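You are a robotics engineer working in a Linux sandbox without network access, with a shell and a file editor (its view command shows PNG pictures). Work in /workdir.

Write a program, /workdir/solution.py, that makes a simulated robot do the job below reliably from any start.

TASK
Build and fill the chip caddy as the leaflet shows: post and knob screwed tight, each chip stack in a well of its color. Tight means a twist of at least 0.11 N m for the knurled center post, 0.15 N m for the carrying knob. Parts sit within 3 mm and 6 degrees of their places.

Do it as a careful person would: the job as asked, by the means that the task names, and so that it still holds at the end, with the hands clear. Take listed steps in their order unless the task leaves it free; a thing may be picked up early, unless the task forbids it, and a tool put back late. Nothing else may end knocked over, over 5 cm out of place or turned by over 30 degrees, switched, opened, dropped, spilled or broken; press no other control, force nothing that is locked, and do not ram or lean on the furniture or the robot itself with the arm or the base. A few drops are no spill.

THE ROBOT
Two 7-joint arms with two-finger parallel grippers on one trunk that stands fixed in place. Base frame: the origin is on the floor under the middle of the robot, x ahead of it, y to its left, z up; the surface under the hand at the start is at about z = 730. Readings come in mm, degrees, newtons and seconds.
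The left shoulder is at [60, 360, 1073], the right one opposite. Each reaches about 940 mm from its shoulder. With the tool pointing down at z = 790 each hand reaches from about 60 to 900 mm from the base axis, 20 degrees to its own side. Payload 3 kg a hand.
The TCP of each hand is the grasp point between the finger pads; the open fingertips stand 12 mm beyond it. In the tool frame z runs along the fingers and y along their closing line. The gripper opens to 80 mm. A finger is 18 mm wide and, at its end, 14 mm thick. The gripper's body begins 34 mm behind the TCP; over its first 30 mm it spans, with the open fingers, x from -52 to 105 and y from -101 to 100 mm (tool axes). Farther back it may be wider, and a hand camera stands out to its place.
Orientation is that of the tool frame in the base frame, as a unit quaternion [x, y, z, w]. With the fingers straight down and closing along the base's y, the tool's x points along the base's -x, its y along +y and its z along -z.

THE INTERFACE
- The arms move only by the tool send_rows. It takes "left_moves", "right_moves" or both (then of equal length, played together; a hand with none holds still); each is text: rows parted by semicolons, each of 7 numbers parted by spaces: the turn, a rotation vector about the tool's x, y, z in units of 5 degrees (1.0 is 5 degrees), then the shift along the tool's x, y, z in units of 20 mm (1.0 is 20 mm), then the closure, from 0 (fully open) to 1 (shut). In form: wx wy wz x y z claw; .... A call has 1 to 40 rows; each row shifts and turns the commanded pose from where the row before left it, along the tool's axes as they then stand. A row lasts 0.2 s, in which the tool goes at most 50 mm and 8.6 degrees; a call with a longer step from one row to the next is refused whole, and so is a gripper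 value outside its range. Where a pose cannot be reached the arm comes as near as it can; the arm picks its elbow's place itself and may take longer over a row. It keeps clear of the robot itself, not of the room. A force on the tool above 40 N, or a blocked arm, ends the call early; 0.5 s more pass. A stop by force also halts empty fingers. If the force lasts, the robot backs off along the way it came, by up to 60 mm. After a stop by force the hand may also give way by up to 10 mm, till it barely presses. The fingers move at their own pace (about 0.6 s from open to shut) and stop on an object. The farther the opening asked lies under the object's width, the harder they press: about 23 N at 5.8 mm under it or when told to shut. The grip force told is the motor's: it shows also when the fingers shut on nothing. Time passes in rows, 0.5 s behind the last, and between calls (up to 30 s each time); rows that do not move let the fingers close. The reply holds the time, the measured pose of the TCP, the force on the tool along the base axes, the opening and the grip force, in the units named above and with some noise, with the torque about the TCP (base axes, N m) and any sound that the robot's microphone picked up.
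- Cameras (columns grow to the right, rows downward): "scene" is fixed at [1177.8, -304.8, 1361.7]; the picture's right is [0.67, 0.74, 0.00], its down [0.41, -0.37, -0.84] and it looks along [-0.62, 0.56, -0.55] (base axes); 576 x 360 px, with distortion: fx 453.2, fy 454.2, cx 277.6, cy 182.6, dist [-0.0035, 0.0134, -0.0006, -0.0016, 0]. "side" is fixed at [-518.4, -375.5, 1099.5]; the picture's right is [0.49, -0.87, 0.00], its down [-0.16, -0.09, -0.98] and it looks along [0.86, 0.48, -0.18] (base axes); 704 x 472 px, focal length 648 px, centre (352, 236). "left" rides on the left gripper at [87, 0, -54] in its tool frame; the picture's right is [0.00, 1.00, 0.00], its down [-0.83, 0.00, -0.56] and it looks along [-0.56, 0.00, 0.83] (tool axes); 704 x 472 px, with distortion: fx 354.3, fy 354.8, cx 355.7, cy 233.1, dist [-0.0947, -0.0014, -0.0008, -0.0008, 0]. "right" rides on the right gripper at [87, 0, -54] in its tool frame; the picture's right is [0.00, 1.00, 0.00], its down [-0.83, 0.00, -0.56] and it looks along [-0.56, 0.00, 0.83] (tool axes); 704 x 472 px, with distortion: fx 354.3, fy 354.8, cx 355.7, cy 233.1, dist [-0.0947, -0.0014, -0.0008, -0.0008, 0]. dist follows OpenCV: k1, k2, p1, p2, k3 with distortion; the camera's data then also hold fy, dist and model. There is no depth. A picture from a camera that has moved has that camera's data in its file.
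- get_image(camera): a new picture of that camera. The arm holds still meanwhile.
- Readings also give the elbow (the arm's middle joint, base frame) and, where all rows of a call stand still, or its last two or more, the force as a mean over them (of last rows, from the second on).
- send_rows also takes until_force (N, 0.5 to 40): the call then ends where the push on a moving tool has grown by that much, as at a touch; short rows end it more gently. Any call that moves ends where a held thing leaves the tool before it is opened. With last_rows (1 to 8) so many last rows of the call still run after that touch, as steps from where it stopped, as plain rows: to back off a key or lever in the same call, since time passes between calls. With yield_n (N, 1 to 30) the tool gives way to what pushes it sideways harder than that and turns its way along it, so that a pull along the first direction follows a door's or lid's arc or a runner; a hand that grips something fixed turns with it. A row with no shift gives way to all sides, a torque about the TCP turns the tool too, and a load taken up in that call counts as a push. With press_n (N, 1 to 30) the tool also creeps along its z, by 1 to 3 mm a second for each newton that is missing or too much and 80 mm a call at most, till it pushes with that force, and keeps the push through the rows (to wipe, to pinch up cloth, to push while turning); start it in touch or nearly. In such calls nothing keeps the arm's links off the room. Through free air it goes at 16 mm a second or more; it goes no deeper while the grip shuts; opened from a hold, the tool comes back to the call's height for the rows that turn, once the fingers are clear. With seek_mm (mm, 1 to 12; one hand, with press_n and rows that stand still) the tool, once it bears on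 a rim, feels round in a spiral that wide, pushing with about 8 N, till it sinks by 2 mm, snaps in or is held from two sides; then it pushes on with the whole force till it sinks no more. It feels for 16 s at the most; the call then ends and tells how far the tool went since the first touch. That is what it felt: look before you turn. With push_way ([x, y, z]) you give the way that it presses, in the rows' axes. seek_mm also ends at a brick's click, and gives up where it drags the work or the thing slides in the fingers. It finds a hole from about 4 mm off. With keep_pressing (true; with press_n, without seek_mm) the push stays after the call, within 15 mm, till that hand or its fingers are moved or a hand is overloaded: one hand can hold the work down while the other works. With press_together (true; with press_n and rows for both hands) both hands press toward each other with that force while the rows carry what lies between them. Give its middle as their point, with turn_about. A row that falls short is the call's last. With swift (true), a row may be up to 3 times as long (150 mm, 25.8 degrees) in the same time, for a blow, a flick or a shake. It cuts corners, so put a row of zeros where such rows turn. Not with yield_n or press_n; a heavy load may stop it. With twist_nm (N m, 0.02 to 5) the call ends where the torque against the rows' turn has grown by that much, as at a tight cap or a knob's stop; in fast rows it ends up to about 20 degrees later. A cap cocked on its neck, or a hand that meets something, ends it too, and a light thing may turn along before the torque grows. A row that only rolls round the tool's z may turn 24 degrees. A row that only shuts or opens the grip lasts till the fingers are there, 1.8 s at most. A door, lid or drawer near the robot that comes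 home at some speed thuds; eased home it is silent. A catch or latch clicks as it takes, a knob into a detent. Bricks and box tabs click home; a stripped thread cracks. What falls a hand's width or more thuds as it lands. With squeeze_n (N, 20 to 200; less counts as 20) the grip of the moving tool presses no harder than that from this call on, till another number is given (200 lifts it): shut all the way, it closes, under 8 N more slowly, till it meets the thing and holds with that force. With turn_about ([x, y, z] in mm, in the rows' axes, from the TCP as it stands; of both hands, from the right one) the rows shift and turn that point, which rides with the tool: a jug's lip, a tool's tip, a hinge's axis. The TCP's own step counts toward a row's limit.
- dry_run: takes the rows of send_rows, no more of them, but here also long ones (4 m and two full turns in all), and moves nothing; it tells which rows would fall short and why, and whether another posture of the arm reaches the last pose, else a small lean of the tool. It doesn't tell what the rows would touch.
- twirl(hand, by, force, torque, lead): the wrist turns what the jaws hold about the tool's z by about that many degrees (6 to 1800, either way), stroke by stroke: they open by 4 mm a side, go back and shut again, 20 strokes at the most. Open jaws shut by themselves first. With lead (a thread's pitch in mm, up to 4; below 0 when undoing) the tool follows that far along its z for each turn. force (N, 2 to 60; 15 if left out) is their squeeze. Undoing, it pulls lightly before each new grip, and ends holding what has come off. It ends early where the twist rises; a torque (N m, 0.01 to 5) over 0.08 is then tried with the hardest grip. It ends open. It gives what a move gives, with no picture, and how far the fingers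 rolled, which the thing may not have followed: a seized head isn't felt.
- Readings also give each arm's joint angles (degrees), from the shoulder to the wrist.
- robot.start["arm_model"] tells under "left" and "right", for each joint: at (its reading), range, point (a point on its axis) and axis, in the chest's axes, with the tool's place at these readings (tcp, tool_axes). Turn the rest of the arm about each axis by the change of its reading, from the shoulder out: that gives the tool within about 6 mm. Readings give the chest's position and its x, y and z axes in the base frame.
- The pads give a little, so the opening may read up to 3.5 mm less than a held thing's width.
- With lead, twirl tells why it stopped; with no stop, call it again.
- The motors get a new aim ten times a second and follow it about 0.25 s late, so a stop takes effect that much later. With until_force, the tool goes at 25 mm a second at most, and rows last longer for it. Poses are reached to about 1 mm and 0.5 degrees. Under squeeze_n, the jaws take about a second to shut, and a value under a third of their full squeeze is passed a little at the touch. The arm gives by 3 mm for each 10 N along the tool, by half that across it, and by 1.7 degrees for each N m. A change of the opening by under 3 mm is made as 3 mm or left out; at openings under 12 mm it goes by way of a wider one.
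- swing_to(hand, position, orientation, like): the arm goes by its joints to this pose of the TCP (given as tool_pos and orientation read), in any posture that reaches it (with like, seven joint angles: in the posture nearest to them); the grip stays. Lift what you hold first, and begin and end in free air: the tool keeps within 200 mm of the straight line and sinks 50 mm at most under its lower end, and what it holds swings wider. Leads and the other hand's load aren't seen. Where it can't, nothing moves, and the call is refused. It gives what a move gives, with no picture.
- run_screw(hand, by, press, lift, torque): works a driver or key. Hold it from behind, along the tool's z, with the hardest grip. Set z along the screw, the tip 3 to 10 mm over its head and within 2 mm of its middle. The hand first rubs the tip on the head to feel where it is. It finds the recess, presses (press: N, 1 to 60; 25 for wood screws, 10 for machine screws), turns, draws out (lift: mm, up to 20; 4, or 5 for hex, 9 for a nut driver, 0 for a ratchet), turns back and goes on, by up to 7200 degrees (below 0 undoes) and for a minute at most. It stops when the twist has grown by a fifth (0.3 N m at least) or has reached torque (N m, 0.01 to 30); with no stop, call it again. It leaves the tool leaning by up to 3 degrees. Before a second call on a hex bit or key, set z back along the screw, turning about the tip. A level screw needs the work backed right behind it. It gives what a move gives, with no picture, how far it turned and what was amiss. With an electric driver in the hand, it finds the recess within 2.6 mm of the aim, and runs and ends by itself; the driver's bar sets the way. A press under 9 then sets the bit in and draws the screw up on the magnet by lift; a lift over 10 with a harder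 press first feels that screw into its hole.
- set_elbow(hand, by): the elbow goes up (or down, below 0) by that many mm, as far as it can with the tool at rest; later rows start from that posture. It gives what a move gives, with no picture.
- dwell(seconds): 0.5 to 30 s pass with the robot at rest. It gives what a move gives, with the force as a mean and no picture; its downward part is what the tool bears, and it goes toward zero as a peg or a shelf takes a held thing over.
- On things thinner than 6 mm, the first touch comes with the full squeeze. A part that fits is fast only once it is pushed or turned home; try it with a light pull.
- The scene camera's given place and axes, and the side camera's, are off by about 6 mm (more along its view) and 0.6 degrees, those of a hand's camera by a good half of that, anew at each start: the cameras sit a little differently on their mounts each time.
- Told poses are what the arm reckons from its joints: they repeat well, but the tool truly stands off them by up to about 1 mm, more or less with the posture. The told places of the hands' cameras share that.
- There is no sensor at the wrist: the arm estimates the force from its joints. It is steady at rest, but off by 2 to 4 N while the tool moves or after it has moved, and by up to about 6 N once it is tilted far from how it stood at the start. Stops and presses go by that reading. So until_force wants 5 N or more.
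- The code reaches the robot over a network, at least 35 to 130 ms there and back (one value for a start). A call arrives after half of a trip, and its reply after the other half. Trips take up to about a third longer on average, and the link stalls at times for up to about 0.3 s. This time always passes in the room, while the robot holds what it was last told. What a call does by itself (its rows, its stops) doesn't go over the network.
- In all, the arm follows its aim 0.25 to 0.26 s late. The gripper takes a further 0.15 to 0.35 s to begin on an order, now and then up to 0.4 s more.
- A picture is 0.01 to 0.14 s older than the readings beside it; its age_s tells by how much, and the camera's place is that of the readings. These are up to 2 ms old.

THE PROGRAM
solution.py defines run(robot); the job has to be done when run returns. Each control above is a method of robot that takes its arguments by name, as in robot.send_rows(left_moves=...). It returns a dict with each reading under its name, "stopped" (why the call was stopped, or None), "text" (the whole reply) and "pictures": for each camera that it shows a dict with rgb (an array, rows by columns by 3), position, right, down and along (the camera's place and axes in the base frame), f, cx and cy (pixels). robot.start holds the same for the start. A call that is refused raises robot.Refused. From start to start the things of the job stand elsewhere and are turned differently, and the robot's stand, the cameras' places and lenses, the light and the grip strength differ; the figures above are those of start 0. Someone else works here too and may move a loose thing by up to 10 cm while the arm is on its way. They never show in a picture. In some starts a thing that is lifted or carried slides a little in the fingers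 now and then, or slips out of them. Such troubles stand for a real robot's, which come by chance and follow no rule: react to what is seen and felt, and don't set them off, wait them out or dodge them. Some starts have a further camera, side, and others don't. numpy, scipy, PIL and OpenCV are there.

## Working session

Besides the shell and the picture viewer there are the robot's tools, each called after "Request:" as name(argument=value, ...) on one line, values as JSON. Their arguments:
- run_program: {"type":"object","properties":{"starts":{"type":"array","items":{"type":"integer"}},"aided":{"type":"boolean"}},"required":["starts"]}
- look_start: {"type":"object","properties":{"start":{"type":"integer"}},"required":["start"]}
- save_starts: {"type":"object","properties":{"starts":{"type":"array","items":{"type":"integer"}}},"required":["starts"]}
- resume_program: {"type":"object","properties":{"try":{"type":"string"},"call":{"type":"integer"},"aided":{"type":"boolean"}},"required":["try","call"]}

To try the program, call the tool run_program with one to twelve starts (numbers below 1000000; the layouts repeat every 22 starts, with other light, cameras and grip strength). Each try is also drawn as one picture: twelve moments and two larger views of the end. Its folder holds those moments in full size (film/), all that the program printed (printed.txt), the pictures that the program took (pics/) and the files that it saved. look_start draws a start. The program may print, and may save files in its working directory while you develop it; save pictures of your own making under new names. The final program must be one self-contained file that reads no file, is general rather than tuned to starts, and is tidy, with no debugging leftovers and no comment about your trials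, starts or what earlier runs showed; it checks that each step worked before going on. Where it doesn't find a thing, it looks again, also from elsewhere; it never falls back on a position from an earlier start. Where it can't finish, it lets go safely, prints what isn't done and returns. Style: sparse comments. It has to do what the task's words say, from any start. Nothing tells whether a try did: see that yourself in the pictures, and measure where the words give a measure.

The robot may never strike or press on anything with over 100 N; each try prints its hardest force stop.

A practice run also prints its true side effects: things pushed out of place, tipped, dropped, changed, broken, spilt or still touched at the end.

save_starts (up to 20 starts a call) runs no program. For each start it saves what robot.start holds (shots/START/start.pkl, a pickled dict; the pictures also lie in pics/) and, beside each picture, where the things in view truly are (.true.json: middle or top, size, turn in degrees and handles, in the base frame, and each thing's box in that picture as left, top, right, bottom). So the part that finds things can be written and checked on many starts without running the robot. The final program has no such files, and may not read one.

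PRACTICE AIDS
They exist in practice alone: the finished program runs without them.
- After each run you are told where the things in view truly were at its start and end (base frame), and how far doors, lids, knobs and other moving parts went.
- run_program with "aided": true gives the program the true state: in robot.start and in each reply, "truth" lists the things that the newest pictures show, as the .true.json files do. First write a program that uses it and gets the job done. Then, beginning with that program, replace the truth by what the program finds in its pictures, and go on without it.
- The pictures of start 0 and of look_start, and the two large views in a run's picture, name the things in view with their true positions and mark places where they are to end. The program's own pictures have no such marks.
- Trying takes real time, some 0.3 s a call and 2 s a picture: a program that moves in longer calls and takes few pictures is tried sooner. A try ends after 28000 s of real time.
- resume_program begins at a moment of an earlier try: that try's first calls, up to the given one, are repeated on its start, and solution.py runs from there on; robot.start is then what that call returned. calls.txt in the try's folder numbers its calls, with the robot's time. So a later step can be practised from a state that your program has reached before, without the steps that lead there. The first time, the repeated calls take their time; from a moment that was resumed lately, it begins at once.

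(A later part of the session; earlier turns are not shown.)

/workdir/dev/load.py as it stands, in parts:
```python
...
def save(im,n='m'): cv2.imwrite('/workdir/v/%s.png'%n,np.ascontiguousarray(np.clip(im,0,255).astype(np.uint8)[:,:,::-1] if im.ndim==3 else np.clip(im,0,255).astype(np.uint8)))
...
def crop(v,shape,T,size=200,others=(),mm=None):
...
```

```bash
cd /workdir; cat src/65_moves.py
```

```text
# ---------------------------------------------------------------- planning

GAPE, RELEASE = 10, 6  # how much wider than a part the fingers are before they take it, and after they let go
HOVER = 70  # from how far above a part the hand looks at it

# For each shape: the heights at which the pads may hold it, how far past its axis they may reach instead of all the
# way, the height of its balance point, and a cost per mm from there.
GRIPS = {STACK: ((42, 54, 64, 70, 76), (8,), 41.5, 0.03), DECK: ((45, 58, 68, 75, 80), (7.5,), 44.5, 0.015),
         PILLAR: ((25, 30, 34, 37), (6, 4.5), 25.5, 0), POST: ((12, 18, 25, 29, 33.8, 47, 58), (10, 8, 4.5), 20, 0.04),
         KNOB: ((27, 51, 53.5), (9, 5), 35, 0), PLATE: ((16.5,), (), 3, 0)}

# Ways to hold a part: the tool's poses in its frame, the widths held, how much wider the fingers come, and the costs.
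Grasps = namedtuple("Grasps", "poses widths gapes costs")


def one_grasp(place, width):
    return Grasps(place[None], np.array([width]), np.array([GAPE]), np.zeros(1))


@lru_cache
def grasps_of(shape, fine):
    heights, bites, balance, weight = GRIPS[shape]
    flat = shape is DECK
    leans = (12, 25, 38, 45, 52, 58, 64, 70, 76, 82, 90, 100, 115, 135) if fine else (15, 30, 45, 60, 75, 90)
    leans = [0] if shape is PLATE else [0, *leans, *np.negative(leans)]
    sides = (0, 90) if flat else range(0, 180, 15) if shape is PLATE else (0,)
    found = []
    for side, lean, height in itertools.product(sides, leans, heights):
        sine, cosine = np.abs([np.sin(np.radians(lean)), np.cos(np.radians(lean))])
        solid = next(solid for solid in shape.solids if solid[2] < height < solid[3])
        width = 2 * solid[5 if flat and side == 0 else 4]
        axis = np.outer(np.arange(solid[2], solid[3], 0.25), UP)
        deepest = PAD * (sine + cosine)
        for bite in [deepest] + [bite for bite in bites if bite < deepest - 1 and abs(lean) > 35]:
            pads = pose(turn(Y, lean) @ DOWN, ((deepest - bite) * np.sign(lean), 0, height))
            tool = pose(turn(UP, side)) @ pads @ pose(p=-PAD_MIDDLE * UP)
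            touching = 0.25 * np.sum(np.abs(carry(inverse(pads), axis)).max(1) < PAD)
            if touching > 8 and shape.distance(carry(tool, np.r_[HAND, finger_points(width + 2)])).min() > 0.5:
                cost = (4 * ramp(touching, 16, 8) ** 2 + (flat and side == 0)
                        + weight * abs(height - balance) * (0.2 + sine)
                        + (bite < deepest) * (3 * ramp(bite, 11, 6) ** 2 + 3 * ramp(bite, 6, 4.5)))
                found += [(tool, width, GAPE, cost), (tool, width, GAPE / 2, cost + 4)][:1 + (fine and abs(lean) > 70)]
    return Grasps(*map(np.array, zip(*found)))


class Access:
    """For each grasp of a part at a place, the best tool pose and posture of each arm, and their cost."""

    def __init__(self, part, room, arms, picking, grasps, step=7.5, whim=None, among=True):
        self.part, self.grasps = part, grasps
        frame, spins = part.place, np.arange(0.0, 360, 180 if part.shape in (DECK, PLATE) else step)
        if len(spins) > 2:
            frame = pose(along(frame[:3, 2]), frame[:3, 3])
        frames = frame @ pose(turn(UP, spins))
        if picking and part.reversible:
            frames = np.concatenate([frames, frames @ part.shape.reversal])
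        tools = frames[None] @ grasps.poses[:, None]
        tilt = angle(tools[..., :3, 2], -UP)
        roll = np.abs(angle(tools[..., :3, 1], UP) - 90)
        cost = np.where((tilt < 92) & (roll < 24) & np.reshape(among, (-1, 1)),
                        (0.5 if picking else 1) * (tilt / 45) ** 2 + roll / 8, np.inf)
        if whim:
            cost += whim(cost.shape)
        own = room.terrain.heights_of([part] if picking else [])
        openings = grasps.widths + (grasps.gapes if picking else RELEASE)
        for opening in np.unique(openings):
            chosen = np.argwhere(np.isfinite(cost) & (openings == opening)[:, None])
            for some in np.array_split(chosen, len(chosen) // 300 + 1):
                cost[tuple(some.T)] += room.crowding(tools[tuple(some.T)], opening, own)

        # Poses that differ by only a few mm share one look at the arm's posture.
        chosen = np.isfinite(cost)
        keys = np.c_[tools[chosen][:, :3, :2].reshape(-1, 6) * 50, tools[chosen][:, :3, 3] / 12].round()
        _, first, alike = np.unique(keys, axis=0, return_index=True, return_inverse=True)
        distinct, self.ways = tools[chosen][first], {}
        for arm in arms:
            joints, total = np.zeros(cost.shape + (7,)), cost.copy()
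            found, strain = arm.postures(distinct, room, step=10)

            # Close to the shoulder the hand may be unable to rise.
            cramped = np.flatnonzero(np.isfinite(strain) & ((found[:, 3] > 135) | (found[:, 5] < 0)))
            higher, risen = arm.postures(moved(distinct[cramped], (HOVER + 20) * UP), room, found[cramped], 10)
            drift = np.abs(higher - found[cramped]).max(1)
            strain[cramped] += np.where(np.isfinite(risen) & (drift < 50), 1.5 * ramp(drift, 20, 50), np.inf)
            joints[chosen] = found[alike]
            total[chosen] += strain[alike] + 0.35 * (arm.side == "right")
            best = np.arange(len(cost)), total.argmin(1)
            self.ways[arm] = total[best], tools[best], joints[best]
        self.costs = np.min([way[0] for way in self.ways.values()], 0) + grasps.costs
        self.cost = self.costs.min()


class Transfer:
    """The best way to take a part from one place and put it at another with one arm."""

    def __init__(self, source, target):
        self.part, self.target, self.cost = source.part, target.part, np.inf
        poses, widths, gapes, costs = source.grasps
        for arm, (picking, picks, pick_joints) in source.ways.items():
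            putting, puts, put_joints = target.ways[arm]
            total = picking + putting + costs
            k = total.argmin()
            if total[k] < self.cost:
                self.cost, self.arm, self.grasp, self.width, self.gape = total[k], arm, poses[k], widths[k], gapes[k]
                self.pick, self.pick_joints = picks[k], pick_joints[k]
                self.put, self.put_joints = puts[k], put_joints[k]


Nudge = namedtuple("Nudge", "cost arm part target tool joints way length")


def cheapest(moves):
    return min(moves, key=lambda move: move.cost, default=None)


class Planner:
    """Chooses the next move: a part to its seat, or to a spot where it is easier to take, or out of the way."""

    EASY, DETOUR, NUDGE, HARD = 7.0, 3.0, 14.0, 19.0

    def __init__(self, terrain, parts, arms, setbacks):
        self.terrain, self.parts, self.arms, self.breadth = terrain, parts, arms, 4
        self.room = lru_cache(4)(lambda *gone: Room(terrain, [part for part in parts if part not in gone]))
        random = np.random.default_rng(setbacks)
        self.whim = (lambda shape: random.random(shape) * min(setbacks, 4)) if setbacks else None

    def access(self, part, picking, fine, gone, among=True):
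        return Access(part, self.room(*gone), self.arms, picking, grasps_of(part.shape, fine),
                      7.5 if fine and (picking or part.seat is not None) else 15, self.whim, among)

    def source(self, part, fine, *gone):
        return self.access(part, True, fine, (part, *gone))

    def shift(self, source, rest, fine):
        """The cheapest transfer to a free spot."""
        transfer = Transfer(source, self.access(rest, False, fine, (source.part,), np.isfinite(source.costs)))
        transfer.cost += self.risk(rest)
        return transfer

    @cached_property
    def filled(self):
        """The room that the caddy will leave when it is full."""
        base = self.parts[0]
        return Room(self.terrain, [base, *(Part(name, base.place @ seat) for step in STEPS for name, seat in step)])

    def hemming(self, part):
        """How badly, from 0 to 1, the growing caddy will be in the way of the hand that is to take a part."""
        if not part.lying or part.shape in (POST, PILLAR) or np.linalg.norm(part.centre - self.parts[0].centre) > 205:
            return 0
        return ramp(Access(part, self.filled, self.arms, True, grasps_of(part.shape, True), 15).cost, 10, 16)

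    def teeters(self, part):
        """Whether this is a knob that lies with its head on the mat's edge."""
        if part.shape is not KNOB or not 60 < part.tilt < 76:
            return False
        head = part.body[KNOB.body[:, 2] > 45]
        return np.ptp(self.terrain.level[self.terrain.cells(head[head[:, 2].argmin()] + 6 * circle(12))]) > 1

    def risk(self, rest):
        """The cost of the chance that a part topples, rolls off the table, or gets hemmed in."""
        terrain = self.terrain
        cost = 3 * ramp(terrain.inland[terrain.cells(rest.centre)], 75, 35) + 8 * self.hemming(rest)
        if rest.shape is DECK or rest.tilt < 45:
            return cost + 1.5 * (rest.shape is PILLAR)
        way = rest.centre + np.outer(np.arange(-70, 71, 7), unit(np.cross(rest.place[:3, 2], UP)))
        return cost + 1 + 4 * np.any(terrain.inland[terrain.cells(way)] == 0)

    def spots(self, part, spared):
        """Points of bare ground within easy reach, with as much space around them as there is."""
        terrain = self.terrain
        points = grid(*(np.arange(*ends, 12.0) for ends in TABLE.T), [0])
        cells = terrain.cells(points)
        points[:, 2] = terrain.level[cells]
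        space = terrain.depth_in(terrain.fixed < terrain.level + 40)[cells] - 30
        for other in self.parts:
            if other is not part:
                radius = np.hypot(*(other.body - other.centre)[:, :2].T).max() + (90 if other is spared else 0)
                space = np.minimum(space, np.hypot(*(points - other.centre)[:, :2].T) - radius)
        reach = np.min([np.hypot(*(points - arm.linkage.shoulder)[:, :2].T) + 60 * (arm.side == "right")
                        for arm in self.arms], 0)
        bare = terrain.room[cells] - part.shape.radius
        merit = (np.minimum(space, 90) + np.minimum(bare, 30) + np.minimum(terrain.inland[cells], 75)
                 + 10 * (points[:, 2] > points[:, 2].min()) - ((reach - 520) / 35) ** 2)
        merit[(bare < 8) | (space < part.shape.radius + 25) | (reach > 780)] = -np.inf
        while np.isfinite(merit.max()):
            spot = points[merit.argmax()]
            merit[np.linalg.norm(points - spot, axis=1) < 60] = -np.inf
            yield spot

    def rests(self, part, lying, spared=None):
        """The part as it would stand, or lie, at a few free spots."""
        headings = range(0, 180 if part.reversible else 360, 45) if lying or part.shape is DECK else (0,)
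        for spot, heading in itertools.product(itertools.islice(self.spots(part, spared), self.breadth), headings):
            rest = Part(part.name, pose(turn(UP, heading) @ turn(X, lying * (80 if part.shape is KNOB else 90))))
            rest.place = moved(rest.place, spot - (*rest.centre[:2], rest.lowest))
            under = self.terrain.cells(rest.body)
            if np.ptp(self.terrain.level[under]) < 1 and self.terrain.room[under].min() > 5:
                yield rest

    def placing(self, arm, targets):
        """For the part as the arm holds it: the first of the targets that it can go to, the tool's pose and joints."""
        part, self.breadth = arm.load, 8
        standing, lying = (self.rests(part, lying) for lying in (False, True))
        for target in itertools.chain(targets, standing, sorted(lying, key=self.risk), [Part(part.name, arm.origin)]):
            (cost,), (tool,), (joints,) = Access(target, self.room(part), [arm], False,
                                                 one_grasp(arm.grasp, arm.opening)).ways[arm]
            if np.isfinite(cost):
                return target, tool, joints
        raise Trouble(f"there is no place to put the {part.name}")

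    def aside(self, source, fine, spared=None):
        """The cheapest transfer of a part to any free spot."""
        for lying in (False, True) if np.isfinite(source.cost) else ():
            best = cheapest(self.shift(source, rest, fine) for rest in self.rests(source.part, lying, spared))
            if best and np.isfinite(best.cost):
                return best
        return None

    def detour(self, source, targets, fine, limit):
        """The first move of the cheapest way to a seat by way of free spots, and the cost of the whole way."""
        part, best, stands = source.part, None, []
        for rest in self.rests(part, False):
            plain = self.source(rest, False, part)
            onward = min(Transfer(plain, target(False)).cost for target in targets) + self.risk(rest) + self.DETOUR
            if onward + source.cost < limit:
                stands.append((self.access(rest, False, fine, (part,)), onward))
        for stand, onward in stands:
            first = Transfer(source, stand)
            if first.cost + onward < limit:
                best, limit = first, first.cost + onward
        ends = stands + [(target(fine), 0) for target in targets]
        for rest in self.rests(part, True) if fine and part.tilt > 45 and ends else ():
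            if source.cost + self.risk(rest) + 2 * self.DETOUR < limit:
                first = self.shift(source, rest, fine)
                if first.cost + 2 * self.DETOUR < limit:
                    again = self.source(rest, fine, part)
                    cost = first.cost + self.DETOUR + min(Transfer(again, end).cost + onward for end, onward in ends)
                    if cost < limit:
                        best, limit = first, cost
        return best, limit

    def clearing(self, part, depth=2):
        """A transfer that takes one of the part's neighbours out of the hand's way."""
        near = sorted((other for other in self.parts if other is not part and other.shape.size < 100
                       and other.seat is None and np.linalg.norm(other.centre - part.centre) < 190),
                      key=lambda other: -np.linalg.norm(other.centre - part.centre))
        limit = self.source(part, True, *near).cost + 3
        if not np.isfinite(limit):
            return None
        for other in near:
            rest = [gone for gone in near if gone is not other]
            if self.source(part, True, *rest).cost < limit:
                near = rest
        for fine in (False, True):
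            best = cheapest(filter(None, (self.aside(self.source(other, fine), fine, part) for other in near)))
            if best:
                return best
        return cheapest(filter(None, (self.clearing(other, depth - 1) for other in near if depth)))

    def securing(self):
        """A transfer to a safer spot for a part that may roll off, or get hemmed in, if it stays where it is."""
        for part in self.parts:
            if part.seat is None and (self.teeters(part) or self.hemming(part) > 0.6):
                transfer = self.aside(self.source(part, True), True)
                if transfer and transfer.cost < self.HARD and self.hemming(transfer.target) < 0.3:
                    return transfer
        return None

    def is_safe(self, rest, room):
        """Whether a part that is pushed here meets nothing, and stays well away from any edge it could roll off."""
        terrain, core = self.terrain, carry(rest.place, rest.shape.core)
        around = terrain.cells(rest.centre + (rest.shape.size + 12) * circle(24))
        met = (room.gap(core[:, None], 2) < 0) | (terrain.litter[terrain.cells(core)] > 6)
        return met.mean() < 0.03 and np.ptp(terrain.level[around]) < 1 and terrain.inland[around].min() > 60

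    def nudges(self, part, side):
        """Ways to push a lying part toward one of its ends, so that the hand has more room to take it."""
        terrain, room, way = self.terrain, self.room(part), side * unit(part.place[:3, 2] * (1, 1, 0))
        leans, tips = turn(way, np.arange(-60.0, 61, 10)), part.centre - (np.ptp(part.body @ way) / 2 + 27) * way
        R = np.concatenate([leans @ along(-UP, np.cross(way, z)) for z in (UP, -UP)])
        tools = pose(R, tips - FINGER[0][0] * R[:, :, 2])
        tools[:, 2, 3] += max(part.centre[2] - 9, part.lowest + 4) - carry(tools, finger_points(0))[..., 2].min(1)
        crowding = room.crowding(tools, 0, terrain.heights_of([part]))
        for length in range(25, 131, 15):
            rest, ends = Part(part.name, moved(part.place, (length - 10) * way)), moved(tools, length * way)
            if not self.is_safe(rest, room):
                return
            crowding = np.maximum(crowding, room.crowding(ends, 0, terrain.heights_of([])))
            onward = min(self.source(rest, True, part).cost, 30 - length / 25) + self.risk(rest) + length / 50
            for arm in self.arms:
                joints, strain = arm.postures(tools, room)
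                cost = crowding + (angle(R[:, :, 2], -UP) / 45) ** 2 + strain + arm.postures(ends, room, joints)[1]
                k = cost.argmin()
                if np.isfinite(cost[k]):
                    yield Nudge(self.NUDGE + cost[k] + onward, arm, part, rest, tools[k], joints[k], way, length)

    def next_move(self, parts, seats):
        """The next transfer, or nudge, toward filling the seats with the parts."""
        best, least = None, np.inf
        gone = parts if len(parts) == 1 else ()
        targets = [lru_cache(partial(self.access, seat, False, gone=gone)) for seat in seats]
        for fine in (False, True):
            sources = [self.source(part, fine) for part in parts]
            table = [[Transfer(source, target(fine)) if source.part.name == seat.name else None
                      for seat, target in zip(seats, targets)] for source in sources]

            # The seats that allow the most grasps are kept for the parts that are hard to take.
            ease = [8 * np.isfinite([way[0] for way in target(fine).ways.values()]).mean() for target in targets]
            pairs = linear_sum_assignment([[min(t.cost + kept, 28) if t else 99 for t, kept in zip(row, ease)]
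                                           for row in table])
            direct = cheapest(filter(None, (table[i][j] for i, j in zip(*pairs))))
            if direct.cost < least:
                best, least = direct, direct.cost
            for source in sorted(sources, key=lambda source: source.cost):
                if least > self.EASY and source.cost + self.DETOUR + 2 < least:
                    own = [target for seat, target in zip(seats, targets) if seat.name == source.part.name]
                    first, least = self.detour(source, own, fine, least)
                    best = first or best
            if least < self.EASY:
                break
        if least > self.HARD:
            best = cheapest(filter(None, map(self.clearing, parts))) or best
        if least > self.HARD and (best is None or best.cost > self.HARD):
            if self.breadth < 14:
                self.breadth = 14
                return self.next_move(parts, seats)
            nudges = (nudge for part in parts if part.lying for side in (1, -1) for nudge in self.nudges(part, side))
            best = cheapest(filter(None, (best, *nudges)))
        if best is None:
            raise Trouble(f"there is no way to bring the {parts[0].name} to its place")
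        return best
```

```bash
cd /workdir; ls -t dev | head -60; ls -d runs/*start{26,48,70,92,114,202,4} 2>/dev/null
```

```text
lib.py
__pycache__
t_sh.py
v
ends.py
t_state.py
t_nudge.py
t_hem.py
t_near.py
t_watch2.py
t_route2.py
t_ref.py
t_sw3.py
t_sw2.py
t_sw.py
t_prec2.py
t_plan.py
devtools.py
t_drift.py
t_prec.py
t_watch.py
found25.pkl
ter25.pkl
found42.pkl
ter42.pkl
found29.pkl
ter29.pkl
found37.pkl
ter37.pkl
found22.pkl
ter22.pkl
found28.pkl
ter28.pkl
found35.pkl
ter35.pkl
found30.pkl
ter30.pkl
found43.pkl
ter43.pkl
found36.pkl
ter36.pkl
found41.pkl
ter41.pkl
found40.pkl
ter40.pkl
found34.pkl
ter34.pkl
found33.pkl
ter33.pkl
found39.pkl
ter39.pkl
found38.pkl
ter38.pkl
found32.pkl
ter32.pkl
found31.pkl
ter31.pkl
found27.pkl
ter27.pkl
found26.pkl
runs/012_start26
runs/029_start48
runs/030_start48
runs/031_start48
runs/035_start70
runs/036_start92
runs/037_start92
runs/038_start92
runs/039_start92
runs/040_start92
runs/041_start92
runs/042_start114
runs/043_start114
runs/044_start114
runs/045_start202
runs/047_start202
```

```bash
cd /workdir/runs/058_start224; python3 - <<'E'
from PIL import Image
import glob
fs=sorted(glob.glob('film/*.png'))
print(Image.open(fs[0]).size)
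ims=[Image.open(f) for f in fs[:6]]
W,H=ims[0].size
m=Image.new('RGB',(1500,1000))
for i,im in enumerate(ims):
    c=im.crop((int(W*.48),int(H*.28),int(W*.68),int(H*.6))).resize((500,500),Image.LANCZOS)
    m.paste(c,((i%3)*500,(i//3)*500))
m.save('/workdir/dev/v/m.png')
E
```

```text
(640, 400)
```

View /workdir/dev/v/m.png

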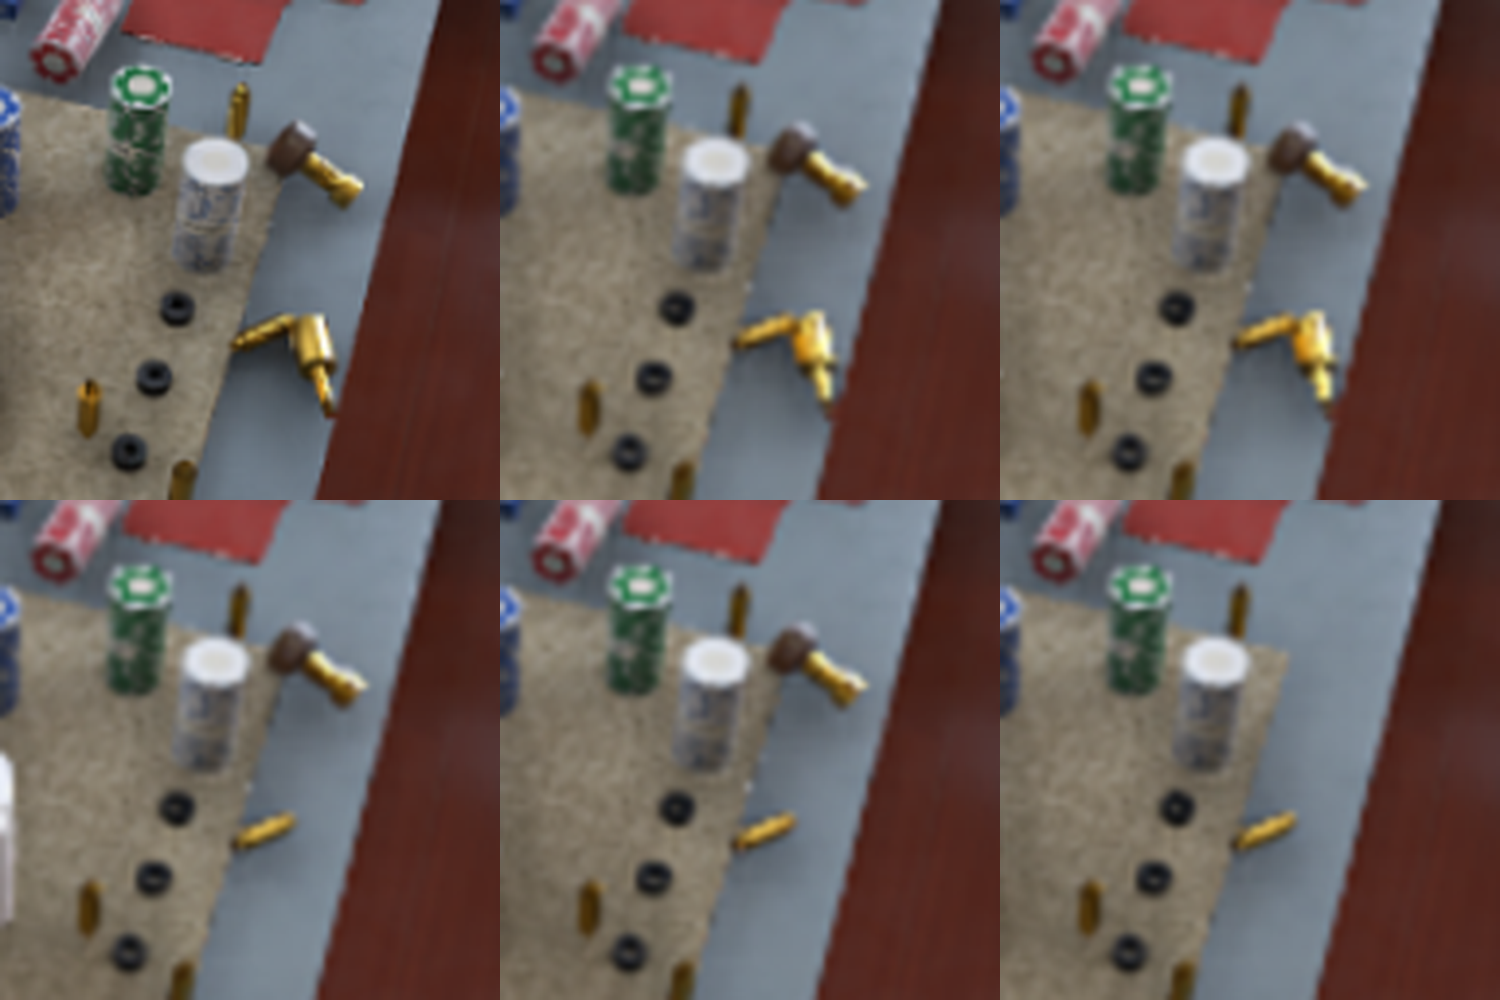

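```bash
cd /workdir/dev; cat t_state.py; echo ------; cat t_hem.py; echo -----; cat t_refind.py; echo ----; cat load.py; cat ../runs/058_start224/pics/003_left.json; cat ../runs/045_start202/printed.txt; ls ../runs/04[2-7]*/
```

```text
"""State of a run without dev logs, rebuilt from its first survey and a later one."""
from t_watch2 import *
import devtools as D, t_plan
class Rob: pass
def rebuild(run,lo,hi,steps):
    s=int(re.search(r'start(\d+)',run).group(1)); r=Rob(); r.start=pickle.load(open('/workdir/shots/%d/start.pkl'%(s if os.path.exists('/workdir/shots/%d'%s) else s%22),'rb'))
    job=Job(r); arm={'left':job.left,'right':job.right}
    def views(a,b):
        out=[]
        for n,side,f in pics(run):
            if a<=n<=b:
                j=json.load(open(f)); j['rgb']=cv2.imread(f[:-5]+'.png')[:,:,::-1]; out.append(View(j,arm[side]))
        return out
    first=[x for x in pics(run)][:24]; v0=views(1,first[-1][0]); L=[v for v in v0 if v.arm is job.left]; R=[v for v in v0 if v.arm is job.right]
    job.find_caddy(L[:13]); job.calibrate(job.left,L); job.calibrate(job.right,R)
    for step in STEPS[:steps]: job.parts+=job.vacancies(step)
    job.tight=[p for p in job.parts if p.shape is POST]
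    vs=views(lo,hi); job.find_caddy(vs); job.take_stock(vs); job.terrain=Terrain(vs,job.ground,job.parts)
    return job
if __name__=='__main__':
    job=rebuild(sys.argv[1],*map(int,sys.argv[2:5])); os.chdir('/tmp'); D.dump(job,'/tmp/state.pkl')
    for p in job.parts:
        if p.seat is None or p is job.base: print(p.name,p.centre,p.place[:3,2],p.tilt,p.quality)
    print(sum(p.seat is not None for p in job.parts))
------
from t_plan import *
for s in range(22,44):
    parts,ter,arms=world(s); parts[0].seat=np.eye(4); P=Planner(ter,parts,arms,0); t=time.time()
    out=[(p.name,int(np.linalg.norm(p.centre-parts[0].centre)),int(p.tilt),round(float(P.hemming(p)),2)) for p in parts[1:] if p.shape in (STACK,DECK,KNOB) and np.linalg.norm(p.centre-parts[0].centre)<205]
    print(s,out,'%.1fs'%(time.time()-t),flush=True)
-----
from t_flip import *
for run in sys.argv[1:]:
    ck=min(int(re.findall(r'ck(\d+)',f)[0]) for f in glob.glob(rundir(run)+'/ck*.pkl'))
    job=D.restore(rundir(run)+'/ck%d.pkl'%ck); vs=views_of(run,job,ck); old=job.parts[1:]; job.parts=job.parts[:1]; job.take_stock(vs)
    print(run,len(job.parts),' '.join('%s%.2f/%.0f'%(p.name[:3],p.quality,min(p.offset(o.place)[0] for o in old if o.name==p.name)) for p in job.parts[1:]))
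----
import sys,glob,json,re,os
sys.path.insert(0,'/workdir/dev')
import numpy as np, cv2, lib
np.set_printoptions(suppress=True,precision=2,linewidth=170)
class FakeArm:
    def __init__(s,side): s.side=side; s.mount=np.eye(4)
def rundir(run):
    g=glob.glob('/workdir/runs/%s'%run) or glob.glob('/workdir/runs/%s*'%run); return g[0]
def load(run,mounts=False,only=None):
    d=rundir(run); fs=[f for f in sorted(glob.glob(d+'/pics/*.png'),key=lambda f:int(os.path.basename(f).split('_')[0])) if '/000_' not in f]
    meta=[json.loads(l) for l in open(d+'/views.jsonl')]
    fs=fs[len(fs)-len(meta):]
    arms={s:FakeArm(s) for s in('left','right')}; vs=[]
    for f,m in zip(fs,meta):
        a=arms[m['side']]; a.opening=m['opening']; a.camera=np.array(m['camera'])
        if mounts: a.mount=np.array(m['mount'])
        if only is not None and m['n'] not in only: continue
        j=json.load(open(f[:-4]+'.json')); j['rgb']=cv2.imread(f)[:,:,::-1]
        v=lib.View(j,a); v.file=f; v.n=m['n']; vs.append(v)
    return vs,arms
def save(im,n='m'): cv2.imwrite('/workdir/v/%s.png'%n,np.ascontiguousarray(np.clip(im,0,255).astype(np.uint8)[:,:,::-1] if im.ndim==3 else np.clip(im,0,255).astype(np.uint8)))
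def tile(ims,cols):
    h=max(i.shape[0] for i in ims); w=max(i.shape[1] for i in ims)
    out=np.zeros((h*((len(ims)+cols-1)//cols),w*cols,3),np.uint8)
    for k,i in enumerate(ims): out[k//cols*h:k//cols*h+i.shape[0],k%cols*w:k%cols*w+i.shape[1]]=i if i.ndim==3 else i[...,None]
    return out
def truth(start):
    seen=[]
    for f in glob.glob('/workdir/shots/%d/pics/*.true.json'%(start%22)):
        for t in json.load(open(f))['things']:
            if not any(s['name']==t['name'] and s['centre']==t['centre'] for s in seen): seen.append(t)
    return seen
def heat(h,lo,hi): return cv2.applyColorMap(np.clip((np.nan_to_num(h,nan=lo)-lo)/(hi-lo)*255,0,255).astype(np.uint8),cv2.COLORMAP_TURBO)[:,:,::-1]*np.isfinite(h)[...,None].astype(np.uint8)
def overlay(v,items,s=1,col=(255,255,0)):
    im=cv2.resize(v.rgb,None,fx=s,fy=s,interpolation=cv2.INTER_CUBIC)
    for shape,T in items:
        P,_=shape.outline(lib.carry(lib.inverse(T),v.eye[None])[0])
        for u in (v.project(lib.carry(T,P))+.5)*s-.5:
            x,y=int(round(u[0])),int(round(u[1]))
            if 0<=x<im.shape[1] and 0<=y<im.shape[0]: im[y,x]=col
    return im
def crop(v,shape,T,size=200,others=(),mm=None):
    c=lib.carry(T,shape.middle[None])[0]; u=v.project(c); r=(mm or shape.size*1.25)*v.focal[0]/np.linalg.norm(c-v.eye)*1.15; s=size/2/r
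    M=np.array([[s,0,size/2-u[0]*s],[0,s,size/2-u[1]*s]]); im=cv2.warpAffine(v.rgb,M,(size,size),flags=cv2.INTER_CUBIC)
    for sh,TT,col in [(shape,T,(0,255,255))]+[(a,b,(255,0,255)) for a,b in others]:
        P,_=sh.outline(lib.carry(lib.inverse(TT),v.eye[None])[0])
        for q in v.project(lib.carry(TT,P))*s+M[:,2]:
            x,y=int(round(q[0])),int(round(q[1]))
            if 0<=x<size and 0<=y<size: im[y,x]=col
    return im
STARTS=tuple(range(22,44))
import pickle
def survey(s):
    vs,arms=load('01[23]_start%d'%s); T,arms['left'].mount,arms['right'].mount=pickle.load(open('/workdir/dev/calib.pkl','rb'))[s]
    for v in vs: v.mask_fingers()
    for a in arms.values(): a.white=lib.white_of([v for v in vs if v.arm is a],T)
    return vs,arms,T

COL=dict(brass=(255,200,0),wood=(130,70,20),black=(90,90,90),purple=(200,0,255),red=(255,0,0),green=(0,255,0),blue=(0,80,255),white=(255,255,255),mat=(60,50,20),table=(0,50,60))
def classes(v): return np.clip(sum(m[...,None]*np.array(COL[k]) for k,m in v.materials.items()),0,255).astype(np.uint8)
{"position": [310.1, 329.4, 1140.1], "right": [0.0014, 1.0, -0.0011], "down": [0.9634, -0.001, 0.2679], "along": [0.2679, -0.0014, -0.9634], "f": 354.3, "cx": 355.7, "cy": 233.1, "fy": 354.8, "dist": [-0.0947, -0.0014, -0.0008, -0.0008, 0], "model": "radial", "age_s": 0.096}The post is tight at 0.25 N m.
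Setback: the hand met something on its way to the pillar.
Setback: the blue stack slipped out of the hand.
Setback: there is no way to bring the knob to its place.
Setback: the hand met something on its way to the knob.
Setback: there is no way to bring the knob to its place.
Setback: there is no way to bring the knob to its place.
Setback: there is no way to bring the knob to its place.
Not done: knob
../runs/042_start114/:
calls.txt
ck151.pkl
ck171.pkl
ck191.pkl
ck209.pkl
ck236.pkl
ck280.pkl
ck338.pkl
ck364.pkl
ck382.pkl
ck405.pkl
ck424.pkl
ck442.pkl
ck463.pkl
ck482.pkl
ck50.pkl
ck503.pkl
ck526.pkl
ck549.pkl
ck575.pkl
ck598.pkl
ck621.pkl
ck72.pkl
ck96.pkl
film
film.png
fits.jsonl
log.txt
pics
printed.txt
solution.py
ter338.pkl
ter50.pkl
views.jsonl

../runs/042_start54/:
calls.txt
ck154.pkl
ck172.pkl
ck192.pkl
ck211.pkl
ck231.pkl
ck254.pkl
ck274.pkl
ck293.pkl
ck311.pkl
ck341.pkl
ck359.pkl
ck391.pkl
ck410.pkl
ck428.pkl
ck446.pkl
ck464.pkl
ck491.pkl
ck50.pkl
ck71.pkl
ck94.pkl
film
film.png
fits.jsonl
log.txt
pics
printed.txt
solution.py
ter50.pkl
views.jsonl

../runs/042_start57/:
calls.txt
ck149.pkl
ck168.pkl
ck188.pkl
ck212.pkl
ck242.pkl
ck268.pkl
ck288.pkl
ck347.pkl
ck367.pkl
ck386.pkl
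ck411.pkl
ck430.pkl
ck448.pkl
ck466.pkl
ck485.pkl
ck50.pkl
ck504.pkl
ck523.pkl
ck546.pkl
ck68.pkl
ck92.pkl
film
film.png
fits.jsonl
log.txt
pics
printed.txt
solution.py
ter347.pkl
ter50.pkl
views.jsonl

../runs/042_start67/:
calls.txt
ck148.pkl
ck166.pkl
ck185.pkl
ck204.pkl
ck223.pkl
ck244.pkl
ck265.pkl
ck283.pkl
ck303.pkl
ck329.pkl
ck361.pkl
ck390.pkl
ck410.pkl
ck433.pkl
ck451.pkl
ck469.pkl
ck488.pkl
ck50.pkl
ck516.pkl
ck81.pkl
film
film.png
fits.jsonl
log.txt
pics
printed.txt
solution.py
ter50.pkl
views.jsonl

../runs/042_start77/:
calls.txt
ck109.pkl
ck181.pkl
ck205.pkl
ck401.pkl
ck419.pkl
ck437.pkl
ck456.pkl
ck485.pkl
ck50.pkl
ck509.pkl
ck528.pkl
ck549.pkl
ck580.pkl
ck600.pkl
ck660.pkl
ck68.pkl
ck690.pkl
ck708.pkl
ck727.pkl
ck745.pkl
ck769.pkl
ck787.pkl
ck806.pkl
ck826.pkl
ck850.pkl
ck88.pkl
film
film.png
fits.jsonl
log.txt
pics
printed.txt
solution.py
ter181.pkl
ter50.pkl
ter660.pkl
views.jsonl

../runs/042_start82/:
calls.txt
ck101.pkl
ck185.pkl
ck204.pkl
ck228.pkl
ck295.pkl
ck313.pkl
ck333.pkl
ck352.pkl
ck375.pkl
ck398.pkl
ck416.pkl
ck437.pkl
ck457.pkl
ck475.pkl
ck493.pkl
ck50.pkl
ck512.pkl
ck581.pkl
ck607.pkl
ck625.pkl
ck651.pkl
ck669.pkl
ck688.pkl
ck69.pkl
ck717.pkl
ck91.pkl
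ck93.pkl
film
film.png
fits.jsonl
log.txt
pics
printed.txt
solution.py
ter185.pkl
ter50.pkl
ter581.pkl
views.jsonl

../runs/043_start114/:
calls.txt
film
film.png
printed.txt
solution.py
sw.pkl

../runs/044_start114/:
calls.txt
film
film.png
printed.txt
solution.py

../runs/045_start200/:
calls.txt
film
film.png
pics
printed.txt
solution.py

../runs/045_start201/:
calls.txt
film
film.png
pics
printed.txt
solution.py

../runs/045_start202/:
calls.txt
film
film.png
pics
printed.txt
solution.py

../runs/045_start203/:
calls.txt
film
film.png
pics
printed.txt
solution.py

../runs/045_start204/:
calls.txt
film
film.png
pics
printed.txt
solution.py

../runs/045_start205/:
calls.txt
film
film.png
pics
printed.txt
solution.py

../runs/047_start202/:
calls.txt
ck786.pkl
film
film.png
fits.jsonl
log.txt
pics
printed.txt
solution.py
views.jsonl
```

```bash
cd /workdir; cat src/20_view.py; sed -n 1,140p src/40_arm.py
```

```text
# ---------------------------------------------------------------- pictures

def ramp(value, zero, one):
    return np.clip((value - zero) / (one - zero), 0, 1)


def disc(radius):
    x, y = np.ogrid[-int(radius):int(radius) + 1, -int(radius):int(radius) + 1]
    return (np.hypot(x, y) <= radius + 0.3).astype(np.uint8)


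def camera_pose(picture):
    axes = np.array([picture["right"], picture["down"], picture["along"]]).T
    return pose(Rotation.from_matrix(axes).as_matrix(), picture["position"])


class View:
    """One picture of a hand camera, with the place it was taken from."""

    def __init__(self, picture, arm):
        self.arm, self.opening = arm, arm.opening
        self.rgb = np.ascontiguousarray(picture["rgb"], np.uint8)
        self.told = camera_pose(picture)
        self.tool = self.told @ inverse(arm.camera)
        self.focal = np.array([picture["f"], picture.get("fy", picture["f"])])
        self.centre = np.array([picture["cx"], picture["cy"]])
        self.lens = np.array(picture.get("dist", np.zeros(5)), float)
        self.mask_fingers()

    @cached_property
    def smooth(self):
        return cv2.GaussianBlur(self.rgb.astype(np.float32), (0, 0), 0.6)

    @cached_property
    def materials(self):
        """For each material, how much each pixel looks like it, from 0 to 255."""
        light = np.log(self.smooth * (180 / self.arm.white).astype(np.float32) + 10)
        level, red, blue = light.mean(2), light[..., 0] - light[..., 1], light[..., 2] - light[..., 1]
        hue, strength = np.degrees(np.arctan2(blue, red)), np.hypot(red, blue)

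        def tinted(middle, width, least):
            off = np.abs((hue - middle + 180) % 360 - 180)
            return ramp(off, 1.3 * width, 0.8 * width) * ramp(strength, 0.75 * least, 1.25 * least)

        def blur(image, size):
            return cv2.GaussianBlur(image, (0, 0), size)

        def closed(image, size):
            return cv2.morphologyEx(image, cv2.MORPH_CLOSE, disc(size))

        def opened(image, size):
            return cv2.morphologyEx(image, cv2.MORPH_OPEN, disc(size))

        spotted = ramp(opened(closed(np.abs(blur(level, 0.5) - blur(level, 2)), 3), 5), 0.012, 0.03)
        neutral = ramp(np.hypot(blur(red, 1) + 0.03, blur(blue, 1) - 0.03), 0.17, 0.12)
        maps = {"brass": tinted(-74, 16, 0.44), "wood": tinted(-38, 17, 0.18) * ramp(level, 5.1, 4.8),
                "black": ramp(level, 4.85, 4.6) * ramp(strength, 0.2, 0.13),
                "purple": closed(opened(tinted(78, 18, 0.1), 1) * ramp(level, 4.3, 4.6), 5),
                "red": closed(tinted(0, 16, 0.18), 5) * closed(spotted, 12),
                "green": closed(tinted(-143, 22, 0.15), 5),
                "blue": closed(tinted(115, 15, 0.22), 5),
                "white": opened(closed(neutral * np.maximum(spotted * ramp(blur(level, 2), 4.5, 4.8),
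                                                            ramp(level, 5.4, 5.55)), 2), 5),
                "mat": tinted(-69, 15, 0.13) * ramp(strength, 0.42, 0.34) * ramp(level, 4.3, 4.6),
                "table": tinted(155, 30, 0.055) * ramp(strength, 0.2, 0.16) * ramp(level, 4.3, 4.6)}
        return {material: np.rint(255 * share).astype(np.uint8) for material, share in maps.items()}

    def shows(self, material, points):
        return sample(self.materials[material], self.project(points)) / 255

    def mask_fingers(self):
        """Marks the pixels that show the room."""
        mask = np.zeros(self.rgb.shape[:2], np.float32)
        mask[5:-12, 5:-5] = 1
        for side in (1, -1):
            for upper, lower in zip(FINGER, FINGER[1:]):
                corners = [(x, side * (self.opening / 2 + y), z) for z, half, inner, outer in (upper, lower)
                           for x in (-half, half) for y in (inner, outer)]
                cv2.fillConvexPoly(mask, self.hull(carry(self.tool, np.array(corners))), 0)
        self.open = cv2.erode(mask, np.ones((7, 7)))

    @property
    def place(self):
        return self.told @ self.arm.mount

    @property
    def eye(self):
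        return self.place[:3, 3]

    def project(self, points):
        place = self.place
        q = (points - place[:3, 3]) @ place[:3, :3]
        depth = np.maximum(q[..., 2], 1e-3)
        x, y = np.clip(q[..., 0] / depth, -1.5, 1.5), np.clip(q[..., 1] / depth, -1.0, 1.0)
        k1, k2, p1, p2, k3 = self.lens
        r = x * x + y * y
        bulge = 1 + r * (k1 + r * (k2 + r * k3)) + 2 * (p1 * y + p2 * x)
        return np.stack([x * bulge + p2 * r, y * bulge + p1 * r], -1) * self.focal + self.centre

    def hull(self, points):
        return cv2.convexHull(np.rint(self.project(points)).astype(np.int32))
# ---------------------------------------------------------------- arm control

# The joints are kept between these angles: the elbow stays bent and the wrist does not flip over.
EASY_JOINTS = np.array([[-140, -180, -140, 20, -140, -8, -360], [140, 180, 140, 168, 140, 180, 360]])


class Arm:
    """One arm with its gripper and camera; the readings are shared by both arms."""

    def __init__(self, robot, side, readings):
        self.robot, self.side, self.readings = robot, side, readings
        chest = pose(np.array(readings["chest axes"]).T, readings["chest position"])
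        self.linkage = Linkage(readings["arm_model"][side], chest)
        self.camera = inverse(self.pose) @ camera_pose(readings["pictures"][side])
        self.mount, self.white = np.eye(4), None
        self.claw, self.load, self.grasp, self.origin = 0.0, None, None, None

    def reading(self, name):
        return self.readings[f"{self.side}_{name}"]

    @property
    def pose(self):
        return pose(Rotation.from_quat(self.reading("orientation")).as_matrix(), self.reading("tool_pos"))

    @property
    def joints(self):
        return np.array(self.reading("joint angles"))

    @property
    def opening(self):
        return self.reading("grip_width")

    def postures(self, tools, room=None, near=None, step=4.0):
        """For each tool pose the best joint angles, or those that the arm drifts to from near ones, and their cost."""
        linkage = self.linkage
        joints, which = linkage.postures(tools, step)
        spare = np.minimum(joints - linkage.low, linkage.high - joints)
        margin = 7 if near is None else 2
        usable = ((spare > margin) & (joints > EASY_JOINTS[0] + margin) & (joints < EASY_JOINTS[1] - margin)).all(1)
        joints, which, spare = joints[usable], which[usable], spare[usable]
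        links = linkage.forward(joints)[1]
        elbow = (links[:, 0] - linkage.shoulder) * (1, np.sign(linkage.shoulder[1]), 1)
        change = np.abs(joints - np.broadcast_to(self.joints if near is None else near, (len(tools), 7))[which]).max(1)
        cost = (np.sum(ramp(spare, 35, 7) ** 2, 1) * 1.5 + ramp(joints[:, 3], 68, 27) ** 3 * 6
                + ramp(joints[:, 5], 25, 0) + ramp(joints[:, 3], 148, 162) * 2 + ramp(elbow[:, 2], 260, -60) * 2
                + ramp(elbow[:, 1], 40, 200) * 2 + ramp(elbow[:, 1], -160, -300) * 2
                + change / (300 if near is None else 12))
        blocked = np.where(room.admits(links, 62 if near is None else 52), 0, np.inf) if room else 0
        order = np.lexsort((cost + blocked if near is None else cost, which))
        reached, first = np.unique(which[order], return_index=True)
        best, costs = np.zeros((len(tools), 7)), np.full(len(tools), np.inf)
        best[reached], costs[reached] = joints[order[first]], (cost + blocked)[order[first]]
        return best, costs

    def call(self, control, **arguments):
        try:
            reply = getattr(self.robot, control)(**arguments)
        except self.robot.Refused as reason:
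            raise Refusal(f"{control} was refused: {reason}")
        self.readings.update(reply)
        if self.load:
            self.load.place = self.pose @ inverse(self.grasp)
            if self.opening < 3 or self.reading("grip_force") < 3:
                lost, self.load = self.load, None
                lost.dropped = True
                raise Trouble(f"the {lost.name} slipped out of the hand")
        return reply.get("stopped")

    def send(self, rows, **options):
        """Plays the rows; tells why they were stopped, if they were."""
        for first in range(0, len(rows), 40):
            text = ";".join(" ".join(f"{v:.5f}" for v in (*row, self.claw)) for row in rows[first:first + 40])
            stopped = self.call("send_rows", **{f"{self.side}_moves": text}, **options)
            if stopped:
                return stopped
        return None

    def move(self, goal, step=30.0, gently=0.0, **options):
        """Goes straight to the goal, over the last so many mm in short rows."""
        start = self.pose
        distance, swing = apart(start, goal)
        slow = min(gently / max(distance, 1e-6), 1)
        shares = np.unique(np.r_[span(0, 1 - slow, 1 / max(distance / step, swing / 6, 1)),
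                                 span(1 - slow, 1, 1 / max(distance / 1.6, swing / 6, 1))])
        path = between(start, goal, shares)
        steps = inverse(path[:-1]) @ path[1:]
        return self.send(np.c_[rotation_vector(steps[:, :3, :3]) / 5, steps[:, :3, 3] / 20], **options)

    def gets_to(self, goal, within=4.0, step=30.0):
        """Goes through free air to the goal, making up for what the joints lag behind; tells whether it got there."""
        for _ in range(2):
            if self.move(goal, step):
                raise Trouble(f"the {self.side} hand was stopped on its way")
            if apart(self.pose, goal)[0] < within:
                break
        return np.all(apart(self.pose, goal) <= (4, 3))

    def go(self, goal, **manner):
        if not self.gets_to(goal, **manner):
            raise Trouble(f"the {self.side} hand did not get where it was sent")

    def feel(self, goal, enough, gently=12.0, short=np.inf):
        """Goes toward the goal till it is near enough, or stops no nearer than before; tells how far short it is."""
        for _ in range(5):
            self.move(goal, 5, gently, until_force=6)
            before, short = short, apart(self.pose, goal)[0]
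            if short < enough or before - short < 0.55:
                break
        return short

    def rise(self, by, step=12.0):
        self.go(moved(self.pose, by * UP), step=step)

    def touch_down(self, tool, start, enough, last=np.inf):
        """Comes down on a pose from so high above it till something bears; tells how high above it that is."""
        climb = tool[2, 3] + start - self.pose[2, 3]
        if climb > 2.5:
            self.rise(climb)
        self.go(moved(tool, start * UP), within=0.9)
        return self.feel(moved(tool, -10 * UP), enough + 10, np.inf, last + 10) - 10

    def hold(self, rows=1, **options):
        return self.send(np.zeros((rows, 6)), **options)

    def open_to(self, width, **options):
        self.claw, self.load = float(np.clip(1 - width / 80, 0, 1)), None
        if abs(self.opening - width) > 1:
            self.hold(**options)

    def roll(self, by, step, spare=35, **options):
        """Turns about the tool's axis, as far as that keeps the wrist so many degrees from its end."""
        linkage = self.linkage
        end = linkage.high if by * linkage.axis[6] @ linkage.home[:3, 2] > 0 else linkage.low
        size = np.clip(abs(end[6] - self.joints[6]) - spare, 0, abs(by))
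        count = int(size / step) + 1
        return self.send(np.tile((0, 0, np.sign(by) * size / count / 5, 0, 0, 0), (count, 1)), **options)

    def screw(self, tool, floor, least, press):
        """Turns what stands between the fingers, following it down to a height, till it bears a twist; tells that."""
        width, firm = self.opening, 0
```

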